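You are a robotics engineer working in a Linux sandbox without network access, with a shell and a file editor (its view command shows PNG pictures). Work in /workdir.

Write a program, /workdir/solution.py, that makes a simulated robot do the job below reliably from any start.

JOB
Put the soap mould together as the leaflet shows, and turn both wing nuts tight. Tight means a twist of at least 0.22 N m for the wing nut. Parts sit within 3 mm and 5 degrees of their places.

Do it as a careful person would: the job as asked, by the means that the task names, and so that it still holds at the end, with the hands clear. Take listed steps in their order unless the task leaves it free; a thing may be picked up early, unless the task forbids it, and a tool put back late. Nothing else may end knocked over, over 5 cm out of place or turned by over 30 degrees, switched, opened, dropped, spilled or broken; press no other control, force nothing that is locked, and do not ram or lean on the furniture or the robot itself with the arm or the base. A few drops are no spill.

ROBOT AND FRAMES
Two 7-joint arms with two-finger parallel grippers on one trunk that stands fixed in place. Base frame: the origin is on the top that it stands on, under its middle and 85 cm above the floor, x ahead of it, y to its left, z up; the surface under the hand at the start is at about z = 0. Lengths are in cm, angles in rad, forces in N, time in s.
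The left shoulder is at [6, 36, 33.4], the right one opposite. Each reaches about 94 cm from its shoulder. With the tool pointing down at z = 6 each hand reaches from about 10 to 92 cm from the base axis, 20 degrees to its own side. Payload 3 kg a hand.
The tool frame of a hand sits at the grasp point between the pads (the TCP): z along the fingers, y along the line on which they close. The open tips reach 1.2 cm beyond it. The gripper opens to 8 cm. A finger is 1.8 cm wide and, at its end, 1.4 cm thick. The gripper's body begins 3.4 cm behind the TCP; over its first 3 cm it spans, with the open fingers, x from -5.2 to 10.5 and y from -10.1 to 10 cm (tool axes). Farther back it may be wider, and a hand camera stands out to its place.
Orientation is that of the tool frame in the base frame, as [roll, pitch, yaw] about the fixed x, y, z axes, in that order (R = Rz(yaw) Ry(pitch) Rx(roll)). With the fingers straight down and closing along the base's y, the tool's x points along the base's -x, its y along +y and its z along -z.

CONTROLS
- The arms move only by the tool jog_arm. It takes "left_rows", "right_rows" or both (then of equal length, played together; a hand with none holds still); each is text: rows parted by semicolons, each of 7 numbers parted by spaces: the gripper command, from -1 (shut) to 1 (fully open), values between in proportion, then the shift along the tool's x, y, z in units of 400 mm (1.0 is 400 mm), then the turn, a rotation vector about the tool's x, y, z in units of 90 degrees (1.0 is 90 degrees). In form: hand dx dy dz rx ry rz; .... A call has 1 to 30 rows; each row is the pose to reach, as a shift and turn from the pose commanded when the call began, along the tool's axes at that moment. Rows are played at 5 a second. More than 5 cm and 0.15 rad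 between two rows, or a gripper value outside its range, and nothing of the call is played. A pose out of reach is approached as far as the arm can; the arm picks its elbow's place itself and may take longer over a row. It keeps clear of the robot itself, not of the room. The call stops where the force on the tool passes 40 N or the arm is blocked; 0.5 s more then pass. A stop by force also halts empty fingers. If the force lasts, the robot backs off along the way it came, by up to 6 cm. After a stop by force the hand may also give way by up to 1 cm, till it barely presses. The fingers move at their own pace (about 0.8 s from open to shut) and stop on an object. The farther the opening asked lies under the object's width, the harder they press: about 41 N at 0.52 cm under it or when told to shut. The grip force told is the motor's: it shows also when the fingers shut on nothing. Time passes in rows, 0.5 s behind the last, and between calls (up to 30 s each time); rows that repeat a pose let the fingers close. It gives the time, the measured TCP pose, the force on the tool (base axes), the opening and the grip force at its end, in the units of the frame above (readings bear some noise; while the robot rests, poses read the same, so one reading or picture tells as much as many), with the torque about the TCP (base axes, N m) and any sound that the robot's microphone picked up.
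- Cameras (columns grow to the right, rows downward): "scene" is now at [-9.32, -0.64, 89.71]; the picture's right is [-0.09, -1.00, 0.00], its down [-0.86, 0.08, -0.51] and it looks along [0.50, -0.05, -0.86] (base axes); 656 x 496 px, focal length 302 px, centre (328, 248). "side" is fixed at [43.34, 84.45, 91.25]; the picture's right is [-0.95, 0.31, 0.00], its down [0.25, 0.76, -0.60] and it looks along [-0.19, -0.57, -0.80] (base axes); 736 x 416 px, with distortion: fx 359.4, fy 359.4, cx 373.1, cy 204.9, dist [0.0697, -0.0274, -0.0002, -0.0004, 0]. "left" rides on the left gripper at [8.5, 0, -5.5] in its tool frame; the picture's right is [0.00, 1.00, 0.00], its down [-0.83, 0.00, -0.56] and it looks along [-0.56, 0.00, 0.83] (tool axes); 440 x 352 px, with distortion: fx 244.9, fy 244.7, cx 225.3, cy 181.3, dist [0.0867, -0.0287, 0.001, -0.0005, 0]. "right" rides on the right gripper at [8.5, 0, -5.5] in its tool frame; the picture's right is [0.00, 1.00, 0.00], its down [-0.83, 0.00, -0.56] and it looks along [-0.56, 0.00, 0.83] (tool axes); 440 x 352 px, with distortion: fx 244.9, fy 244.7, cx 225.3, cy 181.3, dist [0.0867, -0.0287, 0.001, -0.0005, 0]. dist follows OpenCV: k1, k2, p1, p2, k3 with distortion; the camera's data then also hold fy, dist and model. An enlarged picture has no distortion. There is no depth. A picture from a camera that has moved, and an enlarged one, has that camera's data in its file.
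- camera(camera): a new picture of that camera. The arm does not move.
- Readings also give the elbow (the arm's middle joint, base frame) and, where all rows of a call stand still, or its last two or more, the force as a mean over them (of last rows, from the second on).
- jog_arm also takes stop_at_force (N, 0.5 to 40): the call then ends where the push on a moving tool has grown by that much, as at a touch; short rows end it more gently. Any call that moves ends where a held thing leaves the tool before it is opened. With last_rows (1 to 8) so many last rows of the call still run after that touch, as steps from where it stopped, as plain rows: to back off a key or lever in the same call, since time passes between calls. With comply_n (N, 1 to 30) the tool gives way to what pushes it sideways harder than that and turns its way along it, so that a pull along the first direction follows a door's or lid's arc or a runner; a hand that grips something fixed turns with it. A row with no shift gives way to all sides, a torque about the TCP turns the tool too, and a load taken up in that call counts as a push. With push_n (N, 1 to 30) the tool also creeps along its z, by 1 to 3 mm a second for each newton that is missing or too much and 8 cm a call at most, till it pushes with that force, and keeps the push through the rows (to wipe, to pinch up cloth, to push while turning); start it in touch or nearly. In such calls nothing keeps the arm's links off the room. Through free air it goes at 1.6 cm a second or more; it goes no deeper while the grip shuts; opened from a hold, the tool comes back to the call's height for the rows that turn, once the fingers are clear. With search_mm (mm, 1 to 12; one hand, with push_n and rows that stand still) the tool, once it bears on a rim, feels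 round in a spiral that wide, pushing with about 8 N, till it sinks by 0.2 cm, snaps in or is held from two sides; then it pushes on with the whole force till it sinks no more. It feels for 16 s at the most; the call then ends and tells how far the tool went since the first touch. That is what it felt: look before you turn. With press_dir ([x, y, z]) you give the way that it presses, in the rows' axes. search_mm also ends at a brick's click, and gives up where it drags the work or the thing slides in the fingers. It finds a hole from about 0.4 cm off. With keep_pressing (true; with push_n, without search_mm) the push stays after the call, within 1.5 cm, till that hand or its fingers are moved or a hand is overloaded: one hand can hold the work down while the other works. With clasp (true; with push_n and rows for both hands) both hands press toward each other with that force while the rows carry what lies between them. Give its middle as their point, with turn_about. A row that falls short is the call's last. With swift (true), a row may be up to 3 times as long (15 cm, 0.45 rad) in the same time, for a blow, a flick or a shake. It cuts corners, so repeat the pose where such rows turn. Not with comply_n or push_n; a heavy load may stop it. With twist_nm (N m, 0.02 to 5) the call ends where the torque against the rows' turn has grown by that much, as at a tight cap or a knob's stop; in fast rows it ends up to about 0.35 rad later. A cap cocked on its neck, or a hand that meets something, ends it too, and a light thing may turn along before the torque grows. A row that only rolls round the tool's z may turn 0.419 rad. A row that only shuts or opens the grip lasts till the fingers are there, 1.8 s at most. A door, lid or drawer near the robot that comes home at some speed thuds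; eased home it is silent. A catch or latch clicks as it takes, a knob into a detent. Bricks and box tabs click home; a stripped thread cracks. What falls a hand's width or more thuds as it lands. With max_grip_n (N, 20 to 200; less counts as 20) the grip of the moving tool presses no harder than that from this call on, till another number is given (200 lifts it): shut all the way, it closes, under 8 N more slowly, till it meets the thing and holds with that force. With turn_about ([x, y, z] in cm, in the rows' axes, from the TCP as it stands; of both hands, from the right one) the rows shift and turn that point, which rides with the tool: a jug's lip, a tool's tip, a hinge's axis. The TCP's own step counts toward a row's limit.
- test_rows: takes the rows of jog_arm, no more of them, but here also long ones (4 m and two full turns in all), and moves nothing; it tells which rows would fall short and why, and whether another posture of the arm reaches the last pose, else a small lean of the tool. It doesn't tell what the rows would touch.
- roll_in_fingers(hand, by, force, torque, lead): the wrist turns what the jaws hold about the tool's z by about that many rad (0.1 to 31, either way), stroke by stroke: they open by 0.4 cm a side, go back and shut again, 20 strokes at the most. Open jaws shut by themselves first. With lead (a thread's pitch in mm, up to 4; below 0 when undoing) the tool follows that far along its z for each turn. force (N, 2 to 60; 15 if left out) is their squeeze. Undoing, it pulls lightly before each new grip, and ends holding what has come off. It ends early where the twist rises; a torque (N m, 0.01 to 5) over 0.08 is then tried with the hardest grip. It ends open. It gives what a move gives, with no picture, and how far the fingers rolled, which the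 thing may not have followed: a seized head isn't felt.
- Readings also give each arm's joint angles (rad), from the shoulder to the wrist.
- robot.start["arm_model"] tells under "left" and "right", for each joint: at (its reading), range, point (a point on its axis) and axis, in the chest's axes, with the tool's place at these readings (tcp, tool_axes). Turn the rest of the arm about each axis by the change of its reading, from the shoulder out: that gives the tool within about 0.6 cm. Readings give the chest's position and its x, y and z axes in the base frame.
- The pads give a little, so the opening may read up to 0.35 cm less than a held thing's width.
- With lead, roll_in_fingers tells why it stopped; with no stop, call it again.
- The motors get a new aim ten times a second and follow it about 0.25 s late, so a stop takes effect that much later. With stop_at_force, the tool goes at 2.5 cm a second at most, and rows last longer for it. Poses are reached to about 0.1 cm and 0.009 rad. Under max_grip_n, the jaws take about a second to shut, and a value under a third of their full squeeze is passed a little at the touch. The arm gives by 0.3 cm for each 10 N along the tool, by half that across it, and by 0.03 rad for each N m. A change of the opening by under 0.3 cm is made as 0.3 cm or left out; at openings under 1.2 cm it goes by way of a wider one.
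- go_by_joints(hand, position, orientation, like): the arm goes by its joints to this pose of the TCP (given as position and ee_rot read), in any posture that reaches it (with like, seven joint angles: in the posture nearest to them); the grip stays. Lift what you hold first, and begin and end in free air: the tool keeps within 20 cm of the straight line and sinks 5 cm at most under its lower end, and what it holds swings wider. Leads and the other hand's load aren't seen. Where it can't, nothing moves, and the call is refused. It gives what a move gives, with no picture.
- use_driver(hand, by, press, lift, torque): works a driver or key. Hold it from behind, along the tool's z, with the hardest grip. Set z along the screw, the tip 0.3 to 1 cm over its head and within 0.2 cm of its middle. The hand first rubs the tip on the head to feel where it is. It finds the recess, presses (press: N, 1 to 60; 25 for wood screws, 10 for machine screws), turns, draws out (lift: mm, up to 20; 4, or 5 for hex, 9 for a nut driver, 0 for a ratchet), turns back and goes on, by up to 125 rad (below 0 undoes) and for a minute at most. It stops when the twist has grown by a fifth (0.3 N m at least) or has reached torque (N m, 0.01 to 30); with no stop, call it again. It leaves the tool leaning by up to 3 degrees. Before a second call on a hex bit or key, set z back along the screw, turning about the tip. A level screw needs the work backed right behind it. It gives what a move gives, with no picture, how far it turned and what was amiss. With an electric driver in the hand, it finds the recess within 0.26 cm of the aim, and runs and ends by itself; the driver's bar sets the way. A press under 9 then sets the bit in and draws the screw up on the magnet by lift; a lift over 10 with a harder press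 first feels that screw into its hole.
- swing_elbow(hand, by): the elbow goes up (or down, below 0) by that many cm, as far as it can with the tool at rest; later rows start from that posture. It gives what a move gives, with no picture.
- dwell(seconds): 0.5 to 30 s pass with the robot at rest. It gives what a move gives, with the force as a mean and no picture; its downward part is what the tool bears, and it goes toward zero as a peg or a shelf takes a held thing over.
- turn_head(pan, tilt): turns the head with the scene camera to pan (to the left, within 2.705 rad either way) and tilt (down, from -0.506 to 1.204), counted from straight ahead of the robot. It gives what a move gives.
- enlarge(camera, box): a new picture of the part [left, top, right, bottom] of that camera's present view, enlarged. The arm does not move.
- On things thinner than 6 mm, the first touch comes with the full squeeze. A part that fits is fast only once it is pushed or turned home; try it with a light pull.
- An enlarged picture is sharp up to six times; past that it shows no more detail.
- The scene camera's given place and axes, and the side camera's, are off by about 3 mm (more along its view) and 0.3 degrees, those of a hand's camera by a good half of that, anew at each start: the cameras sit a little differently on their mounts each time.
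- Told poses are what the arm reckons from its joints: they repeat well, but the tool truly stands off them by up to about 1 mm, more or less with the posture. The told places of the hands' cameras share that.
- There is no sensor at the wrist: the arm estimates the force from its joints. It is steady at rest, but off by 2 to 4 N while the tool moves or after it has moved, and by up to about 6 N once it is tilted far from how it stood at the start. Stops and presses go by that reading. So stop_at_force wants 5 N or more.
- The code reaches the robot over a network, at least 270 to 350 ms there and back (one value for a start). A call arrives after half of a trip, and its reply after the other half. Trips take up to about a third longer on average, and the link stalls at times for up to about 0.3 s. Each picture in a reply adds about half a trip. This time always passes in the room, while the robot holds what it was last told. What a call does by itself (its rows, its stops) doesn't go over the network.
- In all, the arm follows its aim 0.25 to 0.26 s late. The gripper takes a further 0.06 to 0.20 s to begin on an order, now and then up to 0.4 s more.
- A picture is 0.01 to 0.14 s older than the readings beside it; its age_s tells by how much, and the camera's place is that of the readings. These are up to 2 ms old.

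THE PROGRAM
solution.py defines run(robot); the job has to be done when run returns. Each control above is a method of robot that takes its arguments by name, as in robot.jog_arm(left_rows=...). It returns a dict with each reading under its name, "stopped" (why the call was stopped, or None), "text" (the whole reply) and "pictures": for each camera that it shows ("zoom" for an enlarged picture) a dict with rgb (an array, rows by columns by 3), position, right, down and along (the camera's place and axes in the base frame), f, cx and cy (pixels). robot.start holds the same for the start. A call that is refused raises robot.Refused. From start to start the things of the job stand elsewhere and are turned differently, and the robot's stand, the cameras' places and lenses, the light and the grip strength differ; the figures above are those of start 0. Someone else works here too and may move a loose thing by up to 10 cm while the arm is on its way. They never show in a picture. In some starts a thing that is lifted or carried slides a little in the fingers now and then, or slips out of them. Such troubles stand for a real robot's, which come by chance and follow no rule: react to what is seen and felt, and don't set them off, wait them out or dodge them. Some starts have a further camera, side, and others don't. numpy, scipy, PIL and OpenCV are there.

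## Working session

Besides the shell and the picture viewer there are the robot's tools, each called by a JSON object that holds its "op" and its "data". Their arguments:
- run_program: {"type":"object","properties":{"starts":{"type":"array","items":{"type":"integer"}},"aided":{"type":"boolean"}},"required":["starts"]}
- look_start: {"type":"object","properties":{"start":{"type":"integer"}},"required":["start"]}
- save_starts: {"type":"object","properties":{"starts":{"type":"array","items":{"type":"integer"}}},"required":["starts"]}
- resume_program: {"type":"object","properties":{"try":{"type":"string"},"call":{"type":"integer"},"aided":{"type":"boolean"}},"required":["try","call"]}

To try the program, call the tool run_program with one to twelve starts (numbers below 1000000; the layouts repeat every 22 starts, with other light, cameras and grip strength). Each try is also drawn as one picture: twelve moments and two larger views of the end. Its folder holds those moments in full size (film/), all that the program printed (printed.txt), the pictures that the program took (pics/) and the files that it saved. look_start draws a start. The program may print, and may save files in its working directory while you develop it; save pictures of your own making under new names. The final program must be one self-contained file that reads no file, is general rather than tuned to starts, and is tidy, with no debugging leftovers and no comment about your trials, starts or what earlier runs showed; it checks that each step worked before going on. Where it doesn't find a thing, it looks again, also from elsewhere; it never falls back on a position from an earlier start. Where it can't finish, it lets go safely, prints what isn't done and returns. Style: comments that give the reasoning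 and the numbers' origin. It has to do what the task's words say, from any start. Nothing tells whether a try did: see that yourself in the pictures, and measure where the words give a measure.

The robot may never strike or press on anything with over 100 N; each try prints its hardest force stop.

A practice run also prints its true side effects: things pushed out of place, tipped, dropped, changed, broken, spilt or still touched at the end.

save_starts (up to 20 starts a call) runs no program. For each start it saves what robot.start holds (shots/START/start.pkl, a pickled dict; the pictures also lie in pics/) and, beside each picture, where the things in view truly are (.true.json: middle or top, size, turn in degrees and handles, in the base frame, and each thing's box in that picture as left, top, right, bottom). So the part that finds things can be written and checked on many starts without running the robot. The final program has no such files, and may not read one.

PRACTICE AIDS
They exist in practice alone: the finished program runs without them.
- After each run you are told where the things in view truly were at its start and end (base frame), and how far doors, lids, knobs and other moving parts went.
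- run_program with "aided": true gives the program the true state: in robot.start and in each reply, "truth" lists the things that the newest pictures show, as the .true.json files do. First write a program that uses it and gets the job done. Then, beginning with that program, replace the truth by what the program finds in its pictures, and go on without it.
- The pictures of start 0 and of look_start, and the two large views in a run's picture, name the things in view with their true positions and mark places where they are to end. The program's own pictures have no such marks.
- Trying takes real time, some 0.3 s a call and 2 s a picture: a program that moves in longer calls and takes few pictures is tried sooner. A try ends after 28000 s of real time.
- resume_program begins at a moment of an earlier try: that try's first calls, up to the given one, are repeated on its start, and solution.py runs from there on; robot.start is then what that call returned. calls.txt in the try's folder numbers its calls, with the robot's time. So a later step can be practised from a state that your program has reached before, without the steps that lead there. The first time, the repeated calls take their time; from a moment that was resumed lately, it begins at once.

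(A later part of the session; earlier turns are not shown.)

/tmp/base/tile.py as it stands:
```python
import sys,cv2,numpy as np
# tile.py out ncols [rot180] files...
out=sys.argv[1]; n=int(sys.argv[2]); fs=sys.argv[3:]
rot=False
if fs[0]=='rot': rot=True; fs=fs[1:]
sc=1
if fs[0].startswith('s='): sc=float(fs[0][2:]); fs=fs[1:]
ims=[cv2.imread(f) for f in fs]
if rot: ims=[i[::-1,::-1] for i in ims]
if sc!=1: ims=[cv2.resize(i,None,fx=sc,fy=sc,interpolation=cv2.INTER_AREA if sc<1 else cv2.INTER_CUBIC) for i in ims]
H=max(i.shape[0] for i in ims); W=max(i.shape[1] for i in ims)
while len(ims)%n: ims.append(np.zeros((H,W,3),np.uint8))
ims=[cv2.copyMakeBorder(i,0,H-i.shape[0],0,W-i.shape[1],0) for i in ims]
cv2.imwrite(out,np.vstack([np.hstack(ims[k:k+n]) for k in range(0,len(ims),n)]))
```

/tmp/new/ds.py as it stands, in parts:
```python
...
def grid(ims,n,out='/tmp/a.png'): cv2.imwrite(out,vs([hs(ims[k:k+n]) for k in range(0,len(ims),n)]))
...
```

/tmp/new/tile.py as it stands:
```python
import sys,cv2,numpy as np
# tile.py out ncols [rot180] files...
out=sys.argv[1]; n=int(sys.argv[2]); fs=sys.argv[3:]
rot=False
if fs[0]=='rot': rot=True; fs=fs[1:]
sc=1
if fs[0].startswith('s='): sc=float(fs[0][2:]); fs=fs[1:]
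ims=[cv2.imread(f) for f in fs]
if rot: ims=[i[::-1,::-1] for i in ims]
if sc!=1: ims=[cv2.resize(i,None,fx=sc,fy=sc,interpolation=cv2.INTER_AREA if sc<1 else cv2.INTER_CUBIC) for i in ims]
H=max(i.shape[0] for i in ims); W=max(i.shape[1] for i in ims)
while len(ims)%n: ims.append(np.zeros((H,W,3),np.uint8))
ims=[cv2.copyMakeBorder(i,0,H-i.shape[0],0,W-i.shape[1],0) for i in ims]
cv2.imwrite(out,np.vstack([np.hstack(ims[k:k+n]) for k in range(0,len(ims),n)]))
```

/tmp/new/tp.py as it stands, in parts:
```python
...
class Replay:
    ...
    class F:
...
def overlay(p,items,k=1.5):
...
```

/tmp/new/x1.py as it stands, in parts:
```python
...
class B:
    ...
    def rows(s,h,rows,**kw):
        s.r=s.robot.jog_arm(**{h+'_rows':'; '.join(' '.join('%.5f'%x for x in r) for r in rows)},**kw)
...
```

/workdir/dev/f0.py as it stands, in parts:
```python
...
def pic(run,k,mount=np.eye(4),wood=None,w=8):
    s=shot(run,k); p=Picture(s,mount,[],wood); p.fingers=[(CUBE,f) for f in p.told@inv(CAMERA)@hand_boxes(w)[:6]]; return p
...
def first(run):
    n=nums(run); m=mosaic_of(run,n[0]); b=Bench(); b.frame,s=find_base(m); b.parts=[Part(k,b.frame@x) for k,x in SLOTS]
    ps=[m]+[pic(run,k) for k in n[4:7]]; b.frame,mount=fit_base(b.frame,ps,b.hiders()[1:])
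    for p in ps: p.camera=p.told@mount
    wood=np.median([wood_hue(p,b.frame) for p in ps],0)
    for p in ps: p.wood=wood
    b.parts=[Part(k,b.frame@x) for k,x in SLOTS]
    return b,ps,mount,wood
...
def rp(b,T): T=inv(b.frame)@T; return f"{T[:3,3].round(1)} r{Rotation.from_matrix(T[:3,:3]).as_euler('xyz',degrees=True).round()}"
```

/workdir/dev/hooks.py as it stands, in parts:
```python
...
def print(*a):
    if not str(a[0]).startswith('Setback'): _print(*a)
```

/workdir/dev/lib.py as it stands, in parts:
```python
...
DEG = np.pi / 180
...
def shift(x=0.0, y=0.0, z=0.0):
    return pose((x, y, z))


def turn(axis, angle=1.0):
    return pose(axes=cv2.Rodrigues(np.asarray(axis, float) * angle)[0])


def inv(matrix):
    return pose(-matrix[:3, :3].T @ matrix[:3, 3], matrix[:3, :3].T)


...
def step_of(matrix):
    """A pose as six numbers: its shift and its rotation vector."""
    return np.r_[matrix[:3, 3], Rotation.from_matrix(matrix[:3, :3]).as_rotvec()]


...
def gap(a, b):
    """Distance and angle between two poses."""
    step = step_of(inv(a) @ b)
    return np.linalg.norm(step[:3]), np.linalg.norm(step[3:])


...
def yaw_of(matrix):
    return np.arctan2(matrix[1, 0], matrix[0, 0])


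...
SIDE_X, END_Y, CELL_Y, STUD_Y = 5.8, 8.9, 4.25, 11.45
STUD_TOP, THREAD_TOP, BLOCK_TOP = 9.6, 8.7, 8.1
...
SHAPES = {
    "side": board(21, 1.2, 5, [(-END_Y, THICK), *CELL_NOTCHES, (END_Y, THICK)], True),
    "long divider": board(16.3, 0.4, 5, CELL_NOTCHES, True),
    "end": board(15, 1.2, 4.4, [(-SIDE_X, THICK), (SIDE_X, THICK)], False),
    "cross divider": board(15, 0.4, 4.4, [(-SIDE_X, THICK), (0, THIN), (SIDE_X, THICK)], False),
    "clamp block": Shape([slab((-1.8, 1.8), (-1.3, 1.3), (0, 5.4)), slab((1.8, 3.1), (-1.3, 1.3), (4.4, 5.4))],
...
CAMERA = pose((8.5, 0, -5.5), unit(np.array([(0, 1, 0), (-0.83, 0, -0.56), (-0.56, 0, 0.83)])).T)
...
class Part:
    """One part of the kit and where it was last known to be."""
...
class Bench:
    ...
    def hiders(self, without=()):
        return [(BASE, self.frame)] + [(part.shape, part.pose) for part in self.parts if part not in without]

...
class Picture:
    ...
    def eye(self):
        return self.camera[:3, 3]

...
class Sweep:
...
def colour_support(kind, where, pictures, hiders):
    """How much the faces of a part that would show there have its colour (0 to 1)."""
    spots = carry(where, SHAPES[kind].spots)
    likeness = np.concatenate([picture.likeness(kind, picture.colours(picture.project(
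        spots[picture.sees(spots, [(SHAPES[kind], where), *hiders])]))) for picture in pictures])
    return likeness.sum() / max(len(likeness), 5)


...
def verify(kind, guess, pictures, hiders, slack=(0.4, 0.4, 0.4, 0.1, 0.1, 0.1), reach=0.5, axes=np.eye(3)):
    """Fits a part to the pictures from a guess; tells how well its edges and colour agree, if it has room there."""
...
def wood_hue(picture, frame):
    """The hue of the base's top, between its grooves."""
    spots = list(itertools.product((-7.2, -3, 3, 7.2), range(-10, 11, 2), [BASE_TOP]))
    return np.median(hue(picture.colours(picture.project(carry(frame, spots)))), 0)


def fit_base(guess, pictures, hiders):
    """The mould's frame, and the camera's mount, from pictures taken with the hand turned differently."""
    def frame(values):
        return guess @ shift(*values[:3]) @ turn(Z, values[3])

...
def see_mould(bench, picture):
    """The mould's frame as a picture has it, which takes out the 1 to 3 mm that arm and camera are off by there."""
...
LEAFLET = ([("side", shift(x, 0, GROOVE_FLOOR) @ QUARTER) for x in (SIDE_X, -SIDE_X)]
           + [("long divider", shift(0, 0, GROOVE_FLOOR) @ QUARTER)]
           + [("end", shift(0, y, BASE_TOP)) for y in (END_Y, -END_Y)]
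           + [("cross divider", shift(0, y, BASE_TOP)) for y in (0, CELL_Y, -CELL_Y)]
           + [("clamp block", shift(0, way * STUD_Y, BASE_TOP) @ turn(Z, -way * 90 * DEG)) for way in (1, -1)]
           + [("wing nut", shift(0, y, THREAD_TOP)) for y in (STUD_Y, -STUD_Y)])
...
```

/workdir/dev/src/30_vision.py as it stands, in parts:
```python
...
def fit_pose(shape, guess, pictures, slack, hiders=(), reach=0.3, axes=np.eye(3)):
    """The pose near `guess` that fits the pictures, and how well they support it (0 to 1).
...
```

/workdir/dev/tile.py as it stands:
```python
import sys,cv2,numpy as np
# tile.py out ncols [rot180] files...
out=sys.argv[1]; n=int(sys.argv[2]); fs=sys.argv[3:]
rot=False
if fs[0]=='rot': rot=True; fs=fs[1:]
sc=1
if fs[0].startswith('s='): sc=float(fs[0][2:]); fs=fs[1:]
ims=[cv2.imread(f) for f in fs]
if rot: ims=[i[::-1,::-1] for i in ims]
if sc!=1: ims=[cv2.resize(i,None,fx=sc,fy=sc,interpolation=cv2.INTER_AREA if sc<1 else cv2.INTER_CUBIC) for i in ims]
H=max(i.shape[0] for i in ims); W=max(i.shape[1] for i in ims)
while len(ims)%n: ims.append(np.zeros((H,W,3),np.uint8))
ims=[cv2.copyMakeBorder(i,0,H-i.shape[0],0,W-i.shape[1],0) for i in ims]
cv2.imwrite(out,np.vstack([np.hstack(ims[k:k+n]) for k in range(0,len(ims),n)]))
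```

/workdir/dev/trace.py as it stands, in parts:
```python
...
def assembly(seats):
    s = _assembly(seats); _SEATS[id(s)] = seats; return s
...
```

```bash
cd /workdir && tail -n 22 runs/061_start220/calls.txt | tr '\n' ';'; cd runs/061_start220/pics && ls *zoom.png | tr '\n' ' '; ../../../dev/py ../../../dev/tile.py /tmp/a.png 3 s=0.9 $(ls *zoom.png | tail -n 9)
```

```text
532 1031.8 s jog_arm;533 1033.3 s jog_arm;534 1035.0 s jog_arm;535 1037.9 s jog_arm;536 1039.6 s jog_arm;537 1042.2 s jog_arm;538 1043.8 s jog_arm;539 1047.9 s jog_arm;540 1049.0 s jog_arm;541 1050.8 s jog_arm;542 1052.6 s jog_arm;543 1052.9 s enlarge;544 1055.7 s go_by_joints;545 1056.1 s enlarge;546 1060.7 s go_by_joints;547 1061.0 s enlarge;548 1064.2 s go_by_joints;549 1064.5 s enlarge;550 1068.5 s go_by_joints;551 1069.0 s enlarge;552 1071.7 s go_by_joints;553 1073.9 s go_by_joints;006_zoom.png 007_zoom.png 008_zoom.png 009_zoom.png 012_zoom.png 014_zoom.png 017_zoom.png 020_zoom.png 022_zoom.png 025_zoom.png 027_zoom.png 030_zoom.png 034_zoom.png 036_zoom.png 039_zoom.png 047_zoom.png 050_zoom.png 052_zoom.png 057_zoom.png 068_zoom.png 070_zoom.png 073_zoom.png 080_zoom.png 084_zoom.png 095_zoom.png 097_zoom.png 099_zoom.png 106_zoom.png 110_zoom.png 120_zoom.png 123_zoom.png 125_zoom.png 133_zoom.png 141_zoom.png 152_zoom.png 154_zoom.png 156_zoom.png 162_zoom.png 166_zoom.png 175_zoom.png 177_zoom.png 180_zoom.png 186_zoom.png 190_zoom.png 199_zoom.png 201_zoom.png 203_zoom.png 208_zoom.png 213_zoom.png 222_zoom.png 224_zoom.png 226_zoom.png 231_zoom.png 236_zoom.png 245_zoom.png 247_zoom.png 249_zoom.png 254_zoom.png 263_zoom.png 272_zoom.png 274_zoom.png 276_zoom.png 281_zoom.png 285_zoom.png 294_zoom.png 296_zoom.png 298_zoom.png 304_zoom.png 307_zoom.png 309_zoom.png 311_zoom.png 313_zoom.png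 321_zoom.png 332_zoom.png 339_zoom.png 341_zoom.png 344_zoom.png 353_zoom.png 355_zoom.png 357_zoom.png 362_zoom.png 371_zoom.png 450_zoom.png 459_zoom.png 467_zoom.png 474_zoom.png 476_zoom.png 479_zoom.png 491_zoom.png 498_zoom.png 501_zoom.png 506_zoom.png 514_zoom.png 516_zoom.png 518_zoom.png 523_zoom.png 526_zoom.png 599_zoom.png 601_zoom.png 603_zoom.png 605_zoom.png 607_zoom.png 
```

View /tmp/a.png

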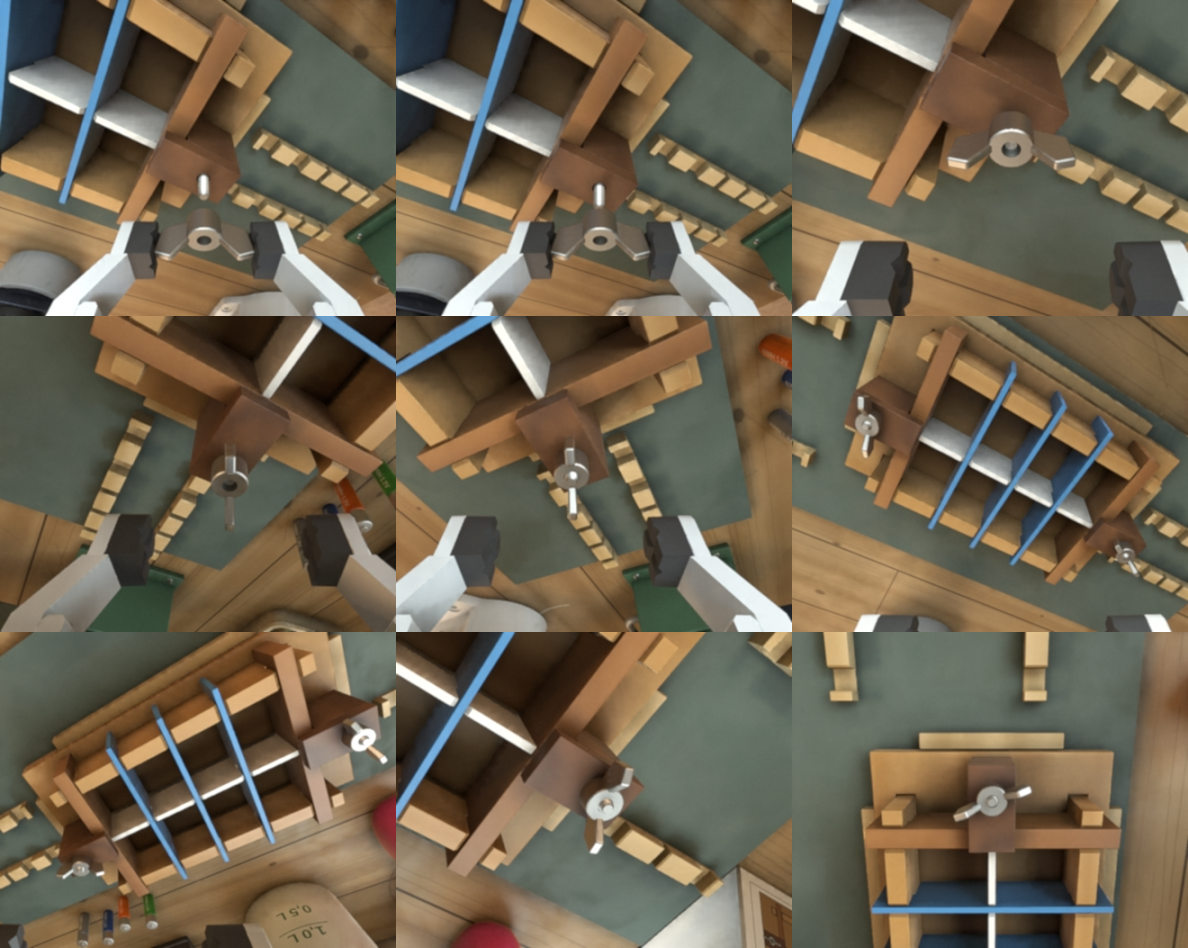

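```bash
cd /workdir && cat > dev/g14.py <<'E'
from f0 import *
run='061_start220'; b,ps,ml,wl=first(run)
def cal(ks):
    pr=[pic(run,k) for k in ks]; _,mr=fit_base(b.frame,pr,b.hiders()[1:])
    for p in pr: p.camera=p.told@mr
    return mr,np.median([wood_hue(p,b.frame) for p in pr],0)
mr,wr=cal((47,50,52)); print(step_of(ml).round(3),step_of(mr).round(3),wl,wr)
b.parts=[]
for k,s in LEAFLET[:10]:
    p=Part(k,b.frame@s); p.seat=s; b.parts.append(p)
sh=SHAPES['wing nut']; ims=[]
for name,(m,w) in (('L',(ml,wl)),('R',(mr,wr))):
    p=pic(run,450,m,w,5.4); tool=p.told@inv(CAMERA); print('tool',rp(b,tool))
    fr=see_mould(b,p); stud=fr@shift(0,STUD_Y)
    fits=[fit_pose(sh,stud@shift(z=h)@turn(Z,yaw_of(tool)+off*DEG),[p],(0.03,0.03,0.2,0.01,0.01,0.2),b.hiders(),0.3) for h in (BLOCK_TOP,THREAD_TOP) for off in (0,-15,15)]
    for w1,s in fits: print('  ',name,round(s,2),rp(b,b.frame@inv(fr)@w1))
    w0=max(fits,key=lambda f:f[1])[0]; w1=b.frame@inv(fr)@w0
    ims.append(overlay(p,[(sh,w0,b.hiders())]))
    for k in (601,603,605,607):
        q=pic(run,k,m,w,5.4); q.camera=b.frame@inv(see_mould(b,q))@q.camera
        w2,s=verify('wing nut',w1,[q],b.hiders(),(0.1,)*3+(0.02,)*3,.25); print('    ',k,round(s,2),rp(b,w2),np.round(gap(w2,w1),2),'col',round(colour_support('wing nut',w2,[q],b.hiders()),2),'edges',round(fit_pose(sh,w1,[q],(0.1,)*3+(0.02,)*3,b.hiders(),.25)[1],2))
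        if k>603: ims.append(overlay(q,[(sh,w2,b.hiders())]))
        res=[fit_pose(sh,b.frame@shift(0,STUD_Y,BLOCK_TOP)@turn(Z,yaw*DEG),[q],(.1,.1,.1,.02,.02,.15),b.hiders(),.25) for yaw in range(0,180,10)]
        w3,s=max(res,key=lambda r:r[1]); print('        free',round(s,2),rp(b,w3))
grid(ims,3)
E
dev/py dev/g14.py; cat dev/src/30_vision.py
```

```text
[-0.09  0.21 -0.09 -0.   -0.    0.  ] [-0.1   0.03  0.32  0.    0.    0.  ] [ 0.23 -0.4 ] [ 0.24 -0.38]
tool [-0.3 11.2 13.2] r[-180.    0.   16.]
   L 0.5 [-0.  11.5  8.3] r[-0. -0. 21.]
   L 0.49 [-0.  11.5  8.5] r[0. 0. 2.]
   L 0.46 [-0.  11.4  8.5] r[ 0.  0. 32.]
   L 0.7 [-0.  11.5  8.5] r[ 0.  0. 21.]
   L 0.51 [-0.  11.5  8.6] r[ 0. -0.  2.]
   L 0.48 [-0.  11.5  8.5] r[ 0.  0. 31.]
     601 0.66 [ 0.1 11.5  8.4] r[ 0. -0. 21.] [0.18 0.01] col 0.31 edges 0.66
        free 0.69 [-0.  11.5  8.1] r[ 0. -0. 21.]
     603 0.43 [ 0.  11.5  8.6] r[ 1.  1. 21.] [0.1  0.02] col 0.35 edges 0.43
        free 0.71 [-0.  11.5  8.1] r[ 0. -0. 21.]
     605 0.54 [-0.1 11.4  8.3] r[ 1.  0. 22.] [0.21 0.02] col 0.18 edges 0.71
        free 0.73 [-0.  11.5  8.1] r[ 0. -0. 21.]
     607 0.7 [-0.  11.6  8.4] r[-0. -0. 21.] [0.16 0.01] col 0.41 edges 0.7
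        free 0.71 [-0.  11.6  8.1] r[ 0. -0. 21.]
tool [-0.3 11.2 13.2] r[-180.    0.   16.]
   R 0.46 [ 0.  11.4  8. ] r[ 0.  0. 16.]
   R 0.46 [-0.  11.5  8. ] r[ 0. -0.  2.]
   R 0.46 [-0.  11.5  8. ] r[ 0.  0. 32.]
   R 0.36 [ 0.  11.4  8.7] r[-0. -0. 16.]
   R 0.33 [-0.  11.5  8.6] r[0. 0. 1.]
   R 0.34 [ 0.  11.4  8.5] r[ 0.  0. 33.]
     601 0.7 [-0.  11.5  8. ] r[ 0. -1. 20.] [0.06 0.07] col 0.36 edges 0.7
        free 0.72 [-0.  11.5  8.1] r[ 0. -0. 21.]
     603 0.71 [ 0.  11.5  8. ] r[ 0. -1. 21.] [0.11 0.08] col 0.35 edges 0.71
        free 0.71 [-0.  11.5  8.1] r[ 0. -0. 21.]
     605 0.62 [ 0.  11.5  8. ] r[ 0. -1. 20.] [0.13 0.07] col 0.22 edges 0.73
        free 0.73 [ 0.  11.5  8.1] r[ 0.  0. 22.]
     607 0.76 [-0.  11.5  8. ] r[ 1.  1. 21.] [0.09 0.08] col 0.46 edges 0.76
        free 0.7 [-0.  11.5  8.1] r[ 0. -0. 21.]
# ----------------------------------------------------------------------------
# Pictures, and fitting a shape's edges to them
# ----------------------------------------------------------------------------

CUBE = Shape([slab((-1, 1), (-1, 1), (-1, 1))], 1)
# Hue is told as log(red / green) and log(blue / green), less those of the base's wood, which takes
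# out the camera's cast. For each kind: its hue in light, in shade, and the spread about that line.
HUES = {"side": ((0, 0), (0.17, -0.33), 0.04), "long divider": ((-0.22, 0.33), (-0.07, 0.11), 0.04),
        "end": ((0.13, -0.02), (0.16, -0.14), 0.04), "cross divider": ((-0.8, 0.72), (-0.5, 0.53), 0.1),
        "clamp block": ((0.09, 0.1), (0.16, 0), 0.04), "wing nut": ((-0.24, 0.32), (-0.12, 0.22), 0.035)}


def hue(rgb):
    logs = np.log(rgb + 3)
    return logs[..., ::2] - logs[..., 1:2]


class Picture:
    """An enlarged picture of a hand's camera; these have no distortion."""

    def __init__(self, shot, mount, fingers, wood=None):
        self.told = pose(shot["position"], Rotation.from_matrix(
            np.c_[shot["right"], shot["down"], shot["along"]]).as_matrix())
        self.camera = self.told @ mount
        self.focal, self.centre = shot["f"], np.array([shot["cx"], shot["cy"]]) - 0.5
        self.rgb = cv2.GaussianBlur(np.asarray(shot["rgb"], np.float32), (0, 0), 0.7)
        self.size = np.array(self.rgb.shape[1::-1])
        self.fingers = [(CUBE, finger) for finger in fingers]
        self.wood = wood

    @property
    def eye(self):
        return self.camera[:3, 3]

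    def pixels(self, local):
        """Where points given in the camera's own frame show."""
        return self.focal * local[..., :2] / np.maximum(local[..., 2:], 0.5) + self.centre

    def project(self, points):
        return self.pixels(carry(inv(self.camera), points))

    def rays(self, pixels):
        return unit(np.insert((pixels - self.centre) / self.focal, 2, 1, axis=-1)) @ self.camera[:3, :3].T

    def scale(self, point):
        """Pixels for a cm at a point."""
        return self.focal / max(carry(inv(self.camera), point)[2], 5)

    def shows(self, pixels):
        return ((pixels > 3) & (pixels < self.size - 4)).all(-1)

    def colours(self, pixels):
        if not pixels.size:
            return np.zeros((*pixels.shape[:-1], 3))
        flat = pixels.reshape(len(pixels), -1, 2).astype(np.float32)
        found = cv2.remap(self.rgb, flat, None, cv2.INTER_LINEAR, borderMode=cv2.BORDER_REPLICATE)
        return found.reshape(*pixels.shape[:-1], 3)

    def likeness(self, kind, rgb):
        """How much some colours are like those of a kind of part (0 to 1)."""
        lit, shaded, spread_ = map(np.array, HUES[kind])
        off, way = hue(rgb) - self.wood - lit, shaded - lit
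        off -= np.clip(off @ way / (way @ way), 0, 1)[..., None] * way
        return np.exp(-0.5 * (off ** 2).sum(-1) / spread_ ** 2)

    def sees(self, points, hiders):
        """Which points are in the picture and behind none of `hiders`, pairs of shape and pose."""
        seen = self.shows(self.project(points))
        for shape, where in [*hiders, *self.fingers]:
            back = np.linalg.inv(where)
            seen[seen] = ~shape.hides(carry(back, points[seen]), carry(back, self.eye))
        return seen

    def edges_of(self, shape, where, hiders):
        """The shape's edge points that show, and the direction across each in the picture."""
        facing = (shape.faces * (carry(inv(where), self.eye) - shape.points)[:, None]).sum(2) > 0
        index = np.flatnonzero(~shape.smooth | (facing[:, 0] != facing[:, 1]))
        index = index[self.sees(carry(where, shape.points[index]), [(shape, where), *hiders])]
        points = shape.points[index]
        along = unit(self.project(carry(where, points + 0.01 * shape.ways[index])) - self.project(carry(where, points)))
        return points, along[:, ::-1] * (-1, 1)

    def find_edges(self, pixels, across, reach):
        """How far across from each pixel the likeliest edge lies, and how clear it is (0 to 1)."""
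        steps = np.arange(-np.ceil(reach) - 2, np.ceil(reach) + 3)
        aside = np.array([-2, 0, 2])[:, None, None] * (across[:, ::-1] * (-1, 1))[:, None, None]
        profile = self.colours(pixels[:, None, None] + aside + steps[:, None] * across[:, None, None]).mean(1)
        # Contrast counts against the brightness, so that edges in shade weigh the same.
        slope = np.linalg.norm(profile[:, 2:] - profile[:, :-2], axis=2) / (profile.mean((1, 2))[:, None] + 25)
        before, peak, after = slope[:, :-2], slope[:, 1:-1], slope[:, 2:]
        offset = steps[2:-2] + np.clip(0.5 * (after - before) / np.maximum(2 * peak - before - after, 1e-6), -1, 1)
        clear = np.where((peak >= before) & (peak > after), np.clip((peak - 0.04) / (peak + 0.04), 0, 1), 0)
        best = np.arange(len(pixels)), (clear / (1 + (1.5 * offset / reach) ** 2)).argmax(1)
        return offset[best], clear[best]


def fit_edges(shape, pictures, seen_from, slack, hiders=(), reach=0.3):
    """Finds the values that lay a shape's edges on those in the pictures.

    `seen_from(values)` gives the shape's pose in each camera's frame; `slack` is how far each value
    may be expected to lie from zero, and `reach` how many cm the edges may be off at first.
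    """
    slack = np.asarray(slack, float)
    values = np.zeros(len(slack))
    for narrow in (1, 0.6, 0.35, 0.2, 0.1):
        matches = []
        for picture, local in zip(pictures, seen_from(values)):
            where = picture.camera @ local
            scale = picture.scale(carry(where, shape.middle))
            points, across = picture.edges_of(shape, where, hiders)
            pixels, span = picture.pixels(carry(local, points)), max(2.0, narrow * reach * scale)
            offset, clear = picture.find_edges(pixels, across, span)
            # Neighbours on an edge err together: a picture counts for 30 points at most.
            trust = clear / (0.4 + 0.01 * scale) ** 2 * min(1, 30 / max(len(points), 1))
            matches.append((points, across, (pixels * across).sum(1) + offset, trust, np.full(len(points), span / 3)))

        def misses(values):
            return np.concatenate([
                (picture.pixels(carry(local, points)) * across).sum(1) - found
                for picture, local, (points, across, found, _, _) in zip(pictures, seen_from(values), matches)])

        trust, tolerance = (np.concatenate([match[k] for match in matches]) for k in (3, 4))
        for loosen in (3, 1.5, 1):
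            miss = misses(values)
            slopes = np.array([misses(values + 1e-4 * step) - miss for step in np.eye(len(values))]) / 1e-4
            weighted = slopes * trust / (1 + (miss / (loosen * tolerance)) ** 2)
            values = values - np.linalg.solve(weighted @ slopes.T + np.diag(slack ** -2),
                                              weighted @ miss + values / slack ** 2)
    return values


def fit_pose(shape, guess, pictures, slack, hiders=(), reach=0.3, axes=np.eye(3)):
    """The pose near `guess` that fits the pictures, and how well they support it (0 to 1).

    `slack` is how far the guess may be off, along and about `axes`.
    """
    pivot = pose(carry(guess, shape.middle), axes)

    def placed(values):
        return pivot @ from_step(values[:6]) @ inv(pivot) @ guess

    # The arm stands up to 1 mm off, differently from one place to the next. The newest picture
    # rules, as the hand acts from there; the older ones may shift a little.
    def seen_from(values):
        shifts = np.r_[values[6:], 0, 0].reshape(-1, 2)
        return [shift(*moved) @ inv(picture.camera) @ placed(values) for picture, moved in zip(pictures, shifts)]

    values = fit_edges(shape, pictures, seen_from, [*slack] + [0.06] * (2 * len(pictures) - 2), hiders, reach)
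    support = np.concatenate([edge_support(shape, picture.camera @ local, picture, hiders)
                              for picture, local in zip(pictures, seen_from(values))])
    return placed(values), support.sum() / max(len(support), 20)


def edge_support(shape, where, picture, hiders=()):
    """For each of a shape's edge points in view, how well an edge of the picture lies on it (0 to 1)."""
    points, across = picture.edges_of(shape, where, hiders)
    near = 1 + 0.04 * picture.scale(carry(where, shape.middle))
    offset, clear = picture.find_edges(picture.project(carry(where, points)), across, near)
    return clear * np.clip(2 - 2 * np.abs(offset) / near, 0, 1)
```

View /tmp/a.png

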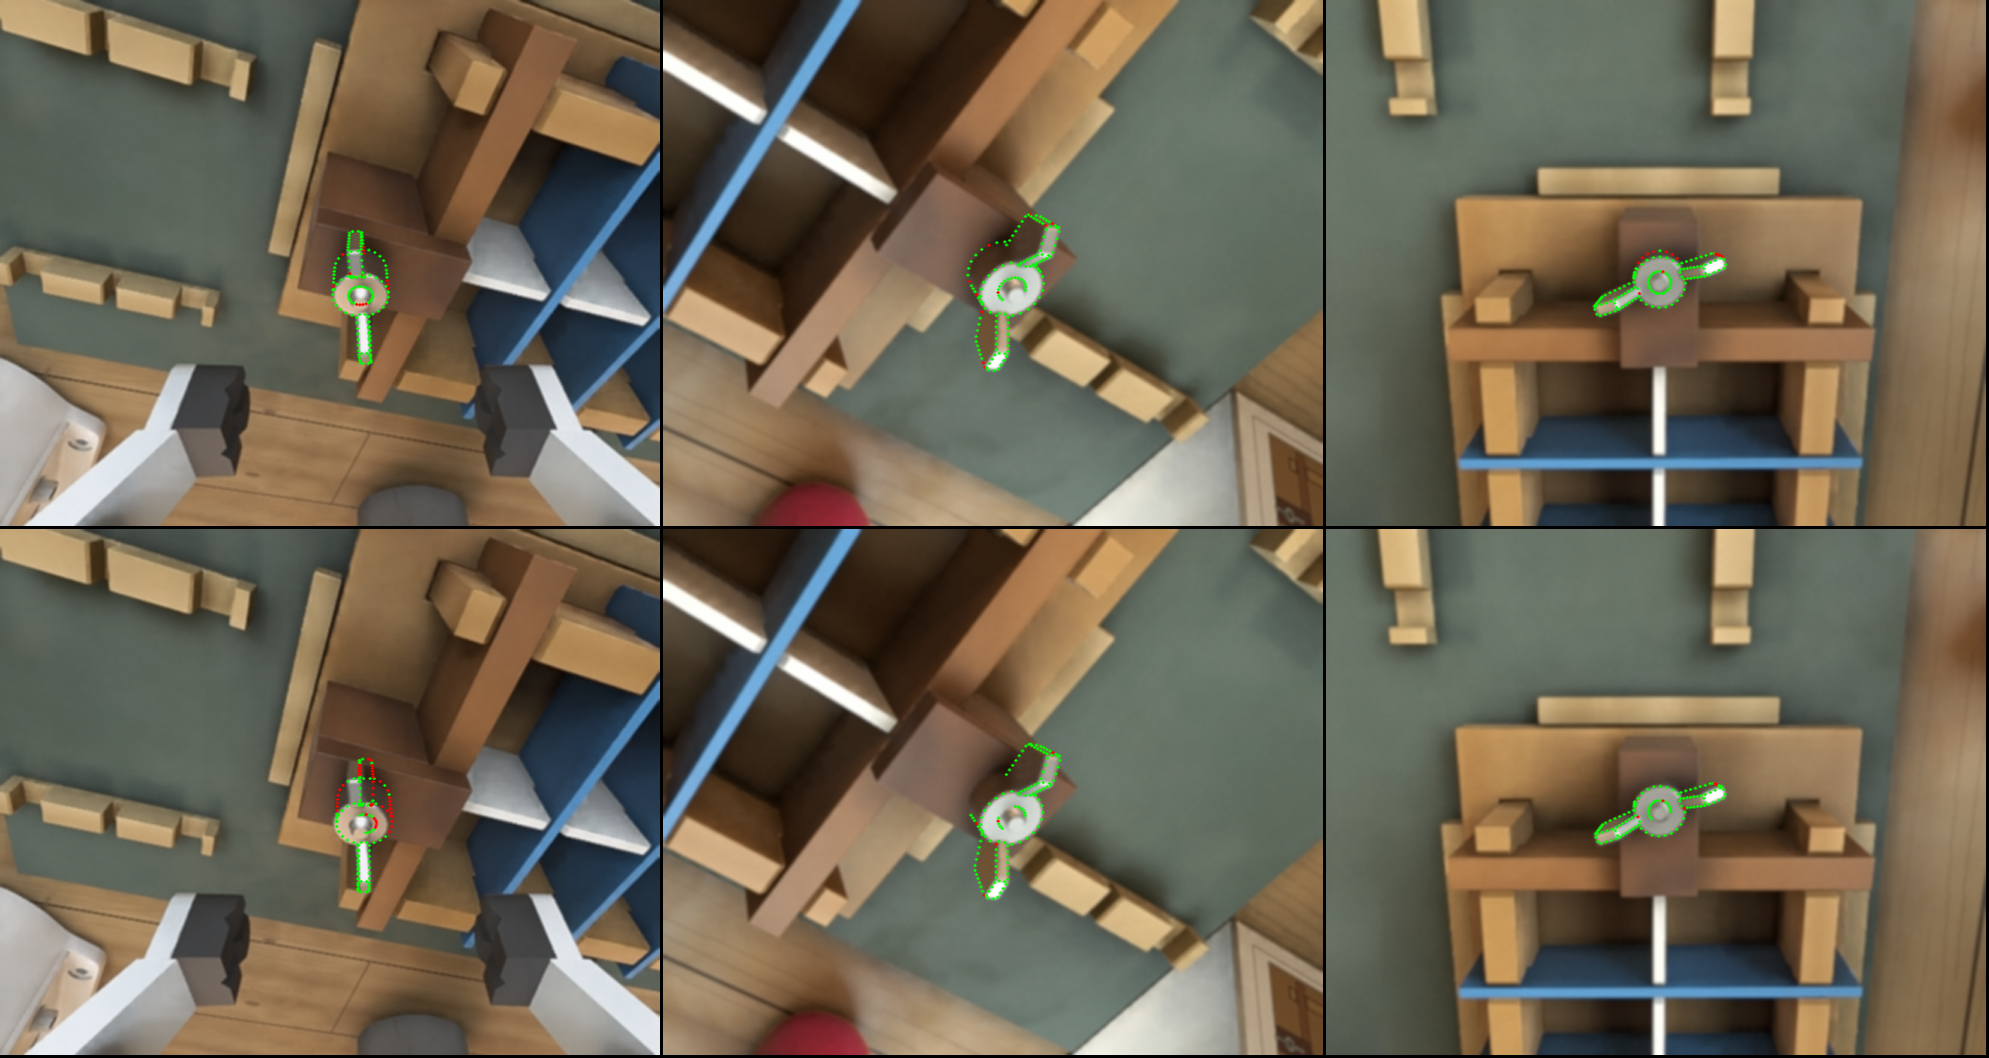

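```bash
cd /workdir && cat > dev/g15.py <<'E'
from f0 import *
run='061_start220'; b,ps,ml,wl=first(run)
def cal(ks):
    pr=[pic(run,k) for k in ks]; _,mr=fit_base(b.frame,pr,b.hiders()[1:])
    for p in pr: p.camera=p.told@mr
    return mr,np.median([wood_hue(p,b.frame) for p in pr],0)
mr,wr=cal((47,50,52))
b.parts=[]
for k,s in LEAFLET[:10]:
    p=Part(k,b.frame@s); p.seat=s; b.parts.append(p)
boards=b.parts[:8]; shape=assembly(tuple((part.kind, *step_of(part.seat).round(6)) for part in boards)); ims=[]
for k in (371,450,526,599):
  for name,(m,w) in (('L',(ml,wl)),('R',(mr,wr))):
    p=pic(run,k,m,w,5.4)
    fits=[fit_pose(shape,b.frame,[p],reach*np.array([0.4,0.4,0.2,0.008,0.008,0.02]),b.hiders(boards)[1:],reach) for reach in (.25,.4,.6)]
    print(k,name,[(round(s,2),(inv(b.frame)@f@shift(0,STUD_Y*(1 if k<500 else -1),8.1))[:3,3].round(2).tolist()) for f,s in fits])
    if k==450: ims.append(overlay(p,[(shape,max(fits,key=lambda f:f[1])[0],b.hiders(boards)[1:])]))
grid(ims,2)
E
dev/py dev/g15.py
```

```text
371 L [(np.float64(0.39), [-0.04, 11.25, 8.17]), (np.float64(0.61), [-0.02, 11.2, 8.52]), (np.float64(0.72), [-0.01, 11.17, 8.6])]
371 R [(np.float64(0.72), [-0.02, 11.21, 8.14]), (np.float64(0.73), [-0.02, 11.2, 8.15]), (np.float64(0.73), [-0.02, 11.2, 8.16])]
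450 L [(np.float64(0.38), [0.0, 11.33, 8.1]), (np.float64(0.4), [-0.0, 11.31, 8.21]), (np.float64(0.39), [-0.01, 11.32, 8.52])]
450 R [(np.float64(0.7), [-0.01, 11.26, 8.22]), (np.float64(0.72), [-0.0, 11.26, 8.24]), (np.float64(0.72), [0.0, 11.25, 8.26])]
526 L [(np.float64(0.6), [-0.05, -11.4, 8.11]), (np.float64(0.59), [-0.05, -11.39, 8.12]), (np.float64(0.59), [-0.05, -11.39, 8.13])]
526 R [(np.float64(0.43), [-0.13, -11.28, 8.06]), (np.float64(0.52), [-0.07, -11.37, 7.81]), (np.float64(0.57), [-0.05, -11.4, 7.73])]
599 L [(np.float64(0.56), [-0.02, -11.43, 8.11]), (np.float64(0.56), [-0.02, -11.43, 8.12]), (np.float64(0.57), [-0.02, -11.42, 8.12])]
599 R [(np.float64(0.42), [0.11, -11.31, 8.04]), (np.float64(0.49), [0.01, -11.43, 7.77]), (np.float64(0.52), [-0.01, -11.45, 7.71])]
```

View /tmp/a.png

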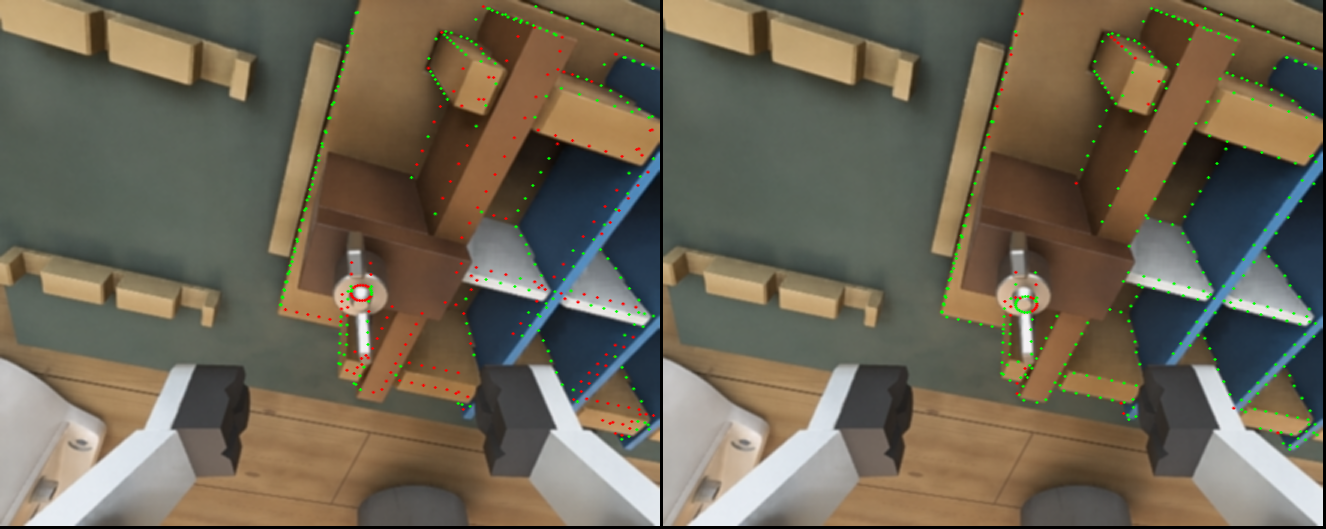

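```bash
cd /workdir && ls runs/*/tape.pkl | cut -d/ -f2 | tr '\n' ' ' | tail -c 900; cat > dev/g16.py <<'E'
from f0 import *
import sys
sh=SHAPES['wing nut']; rows=[]
def trial(guesses,pics,h,slack,axes):
    fs=sorted((fit_pose(sh,g,pics,slack,h,.3,axes) for g in guesses),key=lambda f:-f[1])
    w,s=fs[0]; rival=max([t for v,t in fs if abs((yaw_of(inv(w)@v)))>5*DEG]+[0])
    return w,s,rival
for run in sys.argv[1:]:
    try: F=[f for f in fits(run) if f.name=='fit_pose' and isinstance(f.f[2][0],dict) and f.f[2][0].get('SHAPE')=='wing nut' and list(f.f[2][3])==[0.03,0.03,0.2,0.01,0.01,0.2]]
    except Exception as e: print(run,'ERR',e); continue
    for i in range(0,len(F)-5,6):
        A=[f.a for f in F[i:i+6]]; gs=[a[1] for a in A]; pics,h=A[0][2],A[0][4]; ax=(pics[0].told@inv(CAMERA))[:3,:3]
        out=[]
        for slack,axes in (((.03,.03,.2,.01,.01,.2),np.eye(3)),((.03,.15,.2,.01,.01,.2),ax),((.05,.15,.2,.01,.01,.2),ax)):
            w,s,r=trial(gs,pics,h,slack,axes); d=step_of(inv(gs[0])@w); out.append((s,r,d[2],d[5]/DEG))
        rows.append(out); print(run,F[i].n,' | '.join(f"{s:.2f} {r:.2f} z{z:5.2f} y{y:4.0f}" for s,r,z,y in out))
print(np.array(rows)[:,:,:2].mean(0).round(3), np.array(rows)[:,:,0].min(0))
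E
dev/py dev/g16.py $(ls runs/05*/tape.pkl runs/04*/tape.pkl| cut -d/ -f2 | tail -n 22) | cut -c1-110
```

```text
34_start55 034_start60 034_start61 034_start64 034_start82 035_start61 036_start104 036_start83 036_start84 036_start85 036_start86 036_start87 036_start90 036_start91 037_start100 037_start101 037_start89 037_start92 037_start93 037_start94 037_start95 037_start97 038_start89 039_start104 039_start23 039_start61 039_start86 039_start89 039_start93 040_start105 040_start108 040_start111 040_start115 040_start126 040_start133 040_start45 040_start89 042_start136 042_start137 042_start138 042_start141 043_start142 043_start143 043_start144 043_start145 043_start146 043_start147 043_start148 043_start149 044_start146 044_start150 044_start151 044_start152 044_start153 044_start154 044_start155 044_start156 047_start3 047_start9 048_start170 049_start167 050_start165 053_start181 057_start14 057_start197 057_start3 057_start30 059_start205 059_start206 059_start209 059_start210 062_start225 044_start146 315 0.79 0.59 z 0.53 y  -1 | 0.79 0.59 z 0.53 y  -1 | 0.79 0.59 z 0.53 y  -1
044_start146 390 0.78 0.60 z 0.02 y   2 | 0.77 0.61 z 0.02 y   2 | 0.78 0.61 z 0.01 y   2
044_start146 455 0.76 0.53 z 0.61 y  -0 | 0.76 0.53 z 0.61 y  -0 | 0.76 0.54 z 0.60 y  -0
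044_start146 525 0.70 0.49 z-0.01 y   5 | 0.71 0.51 z-0.01 y   5 | 0.70 0.50 z 0.00 y   5
044_start150 309 0.78 0.58 z 0.54 y   0 | 0.78 0.57 z 0.54 y   0 | 0.78 0.57 z 0.54 y   0
044_start150 379 0.75 0.51 z-0.04 y   3 | 0.76 0.50 z-0.04 y   4 | 0.75 0.50 z-0.03 y   4
044_start150 404 0.71 0.47 z 0.61 y   2 | 0.71 0.47 z 0.61 y   2 | 0.71 0.47 z 0.61 y   2
044_start150 474 0.70 0.49 z 0.06 y   3 | 0.70 0.51 z 0.05 y   3 | 0.70 0.51 z 0.05 y   3
044_start151 319 0.76 0.50 z 0.63 y  -0 | 0.75 0.53 z 0.63 y  -0 | 0.75 0.53 z 0.62 y  -0
044_start151 389 0.57 0.57 z-0.07 y -10 | 0.58 0.57 z-0.07 y -10 | 0.58 0.57 z-0.07 y -10
044_start151 453 0.66 0.40 z 0.59 y   2 | 0.66 0.42 z 0.60 y   2 | 0.65 0.43 z 0.59 y   2
044_start151 523 0.66 0.42 z-0.06 y   2 | 0.64 0.42 z-0.06 y   2 | 0.65 0.41 z-0.05 y   2
044_start152 304 0.77 0.52 z 0.49 y   1 | 0.77 0.53 z 0.49 y   1 | 0.77 0.53 z 0.50 y   1
044_start152 379 0.75 0.51 z-0.16 y  -2 | 0.75 0.51 z-0.16 y  -2 | 0.75 0.52 z-0.16 y  -2
044_start152 451 0.65 0.41 z 0.61 y   2 | 0.65 0.44 z 0.61 y   2 | 0.65 0.44 z 0.61 y   2
044_start152 521 0.69 0.49 z-0.06 y   3 | 0.70 0.49 z-0.06 y   2 | 0.70 0.49 z-0.05 y   2
044_start153 366 0.77 0.56 z 0.49 y   1 | 0.74 0.56 z 0.49 y   1 | 0.74 0.56 z 0.48 y   1
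044_start153 436 0.70 0.56 z-0.09 y   4 | 0.71 0.57 z-0.10 y   4 | 0.71 0.56 z-0.08 y   4
044_start153 503 0.82 0.61 z 0.59 y   0 | 0.82 0.65 z 0.59 y   0 | 0.83 0.65 z 0.58 y  -0
044_start153 573 0.70 0.47 z-0.07 y   4 | 0.69 0.47 z-0.06 y   5 | 0.69 0.47 z-0.06 y   5
044_start154 353 0.75 0.49 z 0.64 y   1 | 0.75 0.51 z 0.64 y   1 | 0.76 0.51 z 0.62 y   1
044_start154 423 0.60 0.43 z 0.03 y   2 | 0.61 0.43 z 0.03 y   2 | 0.61 0.44 z 0.02 y   2
044_start154 500 0.75 0.43 z 0.64 y  -0 | 0.76 0.47 z 0.63 y  -0 | 0.76 0.47 z 0.63 y  -0
044_start154 575 0.69 0.44 z-0.06 y   3 | 0.69 0.46 z-0.06 y   3 | 0.69 0.46 z-0.05 y   3
044_start155 322 0.77 0.55 z 0.54 y   1 | 0.77 0.55 z 0.54 y   1 | 0.77 0.54 z 0.54 y   1
044_start155 392 0.74 0.51 z-0.06 y   3 | 0.74 0.52 z-0.06 y   3 | 0.74 0.51 z-0.06 y   3
044_start155 502 0.74 0.57 z 0.54 y   1 | 0.72 0.59 z 0.54 y   1 | 0.72 0.59 z 0.55 y   1
044_start155 572 0.77 0.47 z-0.06 y   2 | 0.77 0.46 z-0.06 y   2 | 0.77 0.46 z-0.05 y   2
044_start156 464 0.76 0.48 z 0.61 y   1 | 0.77 0.48 z 0.61 y   1 | 0.77 0.49 z 0.60 y   1
044_start156 534 0.72 0.48 z 0.00 y   3 | 0.72 0.49 z 0.00 y   3 | 0.72 0.49 z-0.00 y   3
044_start156 599 0.73 0.51 z 0.64 y   0 | 0.72 0.51 z 0.64 y   0 | 0.73 0.51 z 0.64 y   0
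044_start156 674 0.70 0.53 z-0.01 y   5 | 0.70 0.54 z-0.01 y   5 | 0.71 0.54 z-0.03 y   5
048_start170 111 0.68 0.50 z 0.66 y  -1 | 0.68 0.51 z 0.66 y  -1 | 0.68 0.51 z 0.65 y  -1
048_start170 181 0.62 0.49 z-0.03 y   3 | 0.62 0.49 z-0.03 y   3 | 0.62 0.49 z-0.02 y   3
050_start165 78 0.72 0.44 z 0.57 y  -0 | 0.72 0.44 z 0.57 y  -0 | 0.73 0.44 z 0.56 y  -0
050_start165 153 0.60 0.39 z-0.03 y   4 | 0.60 0.39 z-0.03 y   4 | 0.60 0.39 z-0.02 y   4
053_start181 332 0.79 0.51 z 0.53 y  -0 | 0.79 0.51 z 0.53 y  -0 | 0.79 0.50 z 0.53 y  -0
053_start181 402 0.75 0.50 z-0.12 y   3 | 0.75 0.50 z-0.12 y   3 | 0.75 0.51 z-0.12 y   3
053_start181 464 0.74 0.46 z 0.65 y  -1 | 0.74 0.46 z 0.65 y  -1 | 0.74 0.47 z 0.65 y  -1
053_start181 539 0.71 0.55 z 0.01 y   4 | 0.70 0.56 z 0.01 y   4 | 0.70 0.56 z-0.00 y   4
059_start205 382 0.80 0.54 z 0.45 y   1 | 0.80 0.55 z 0.44 y   1 | 0.80 0.55 z 0.44 y   1
059_start205 452 0.68 0.63 z-0.09 y   3 | 0.65 0.65 z-0.09 y   2 | 0.66 0.65 z-0.09 y   2
059_start205 518 0.82 0.56 z 0.65 y   0 | 0.82 0.58 z 0.65 y   0 | 0.83 0.58 z 0.63 y   0
059_start205 588 0.71 0.49 z 0.01 y   5 | 0.71 0.50 z 0.01 y   5 | 0.71 0.50 z 0.01 y   5
059_start206 296 0.62 0.51 z 0.55 y  -1 | 0.62 0.51 z 0.55 y  -1 | 0.62 0.51 z 0.55 y  -1
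059_start206 366 0.70 0.41 z-0.06 y   3 | 0.70 0.41 z-0.06 y   3 | 0.70 0.41 z-0.06 y   3
059_start206 426 0.74 0.43 z 0.61 y  -1 | 0.74 0.43 z 0.61 y  -1 | 0.74 0.43 z 0.60 y  -1
059_start206 501 0.71 0.48 z-0.01 y   2 | 0.70 0.47 z-0.01 y   2 | 0.70 0.48 z-0.02 y   2
059_start209 321 0.78 0.60 z 0.53 y   2 | 0.79 0.61 z 0.53 y   3 | 0.79 0.61 z 0.53 y   3
059_start209 391 0.78 0.54 z-0.02 y   3 | 0.80 0.53 z-0.01 y   3 | 0.80 0.54 z-0.01 y   3
059_start209 448 0.75 0.47 z 0.62 y  -1 | 0.76 0.47 z 0.62 y  -1 | 0.76 0.47 z 0.62 y  -1
059_start209 523 0.75 0.58 z 0.06 y   2 | 0.74 0.57 z 0.06 y   2 | 0.74 0.57 z 0.04 y   2
059_start210 388 0.82 0.52 z 0.61 y  -0 | 0.81 0.54 z 0.61 y  -1 | 0.82 0.55 z 0.59 y  -1
059_start210 458 0.69 0.46 z-0.12 y   3 | 0.67 0.45 z-0.12 y   4 | 0.67 0.45 z-0.11 y   4
059_start210 525 0.80 0.52 z 0.70 y  -0 | 0.81 0.55 z 0.70 y  -0 | 0.81 0.56 z 0.68 y  -0
059_start210 595 0.69 0.48 z-0.05 y   4 | 0.69 0.48 z-0.05 y   4 | 0.69 0.48 z-0.04 y   4
[[0.73 0.5 ]
 [0.72 0.51]
 [0.73 0.51]] [0.57 0.58 0.58]
```

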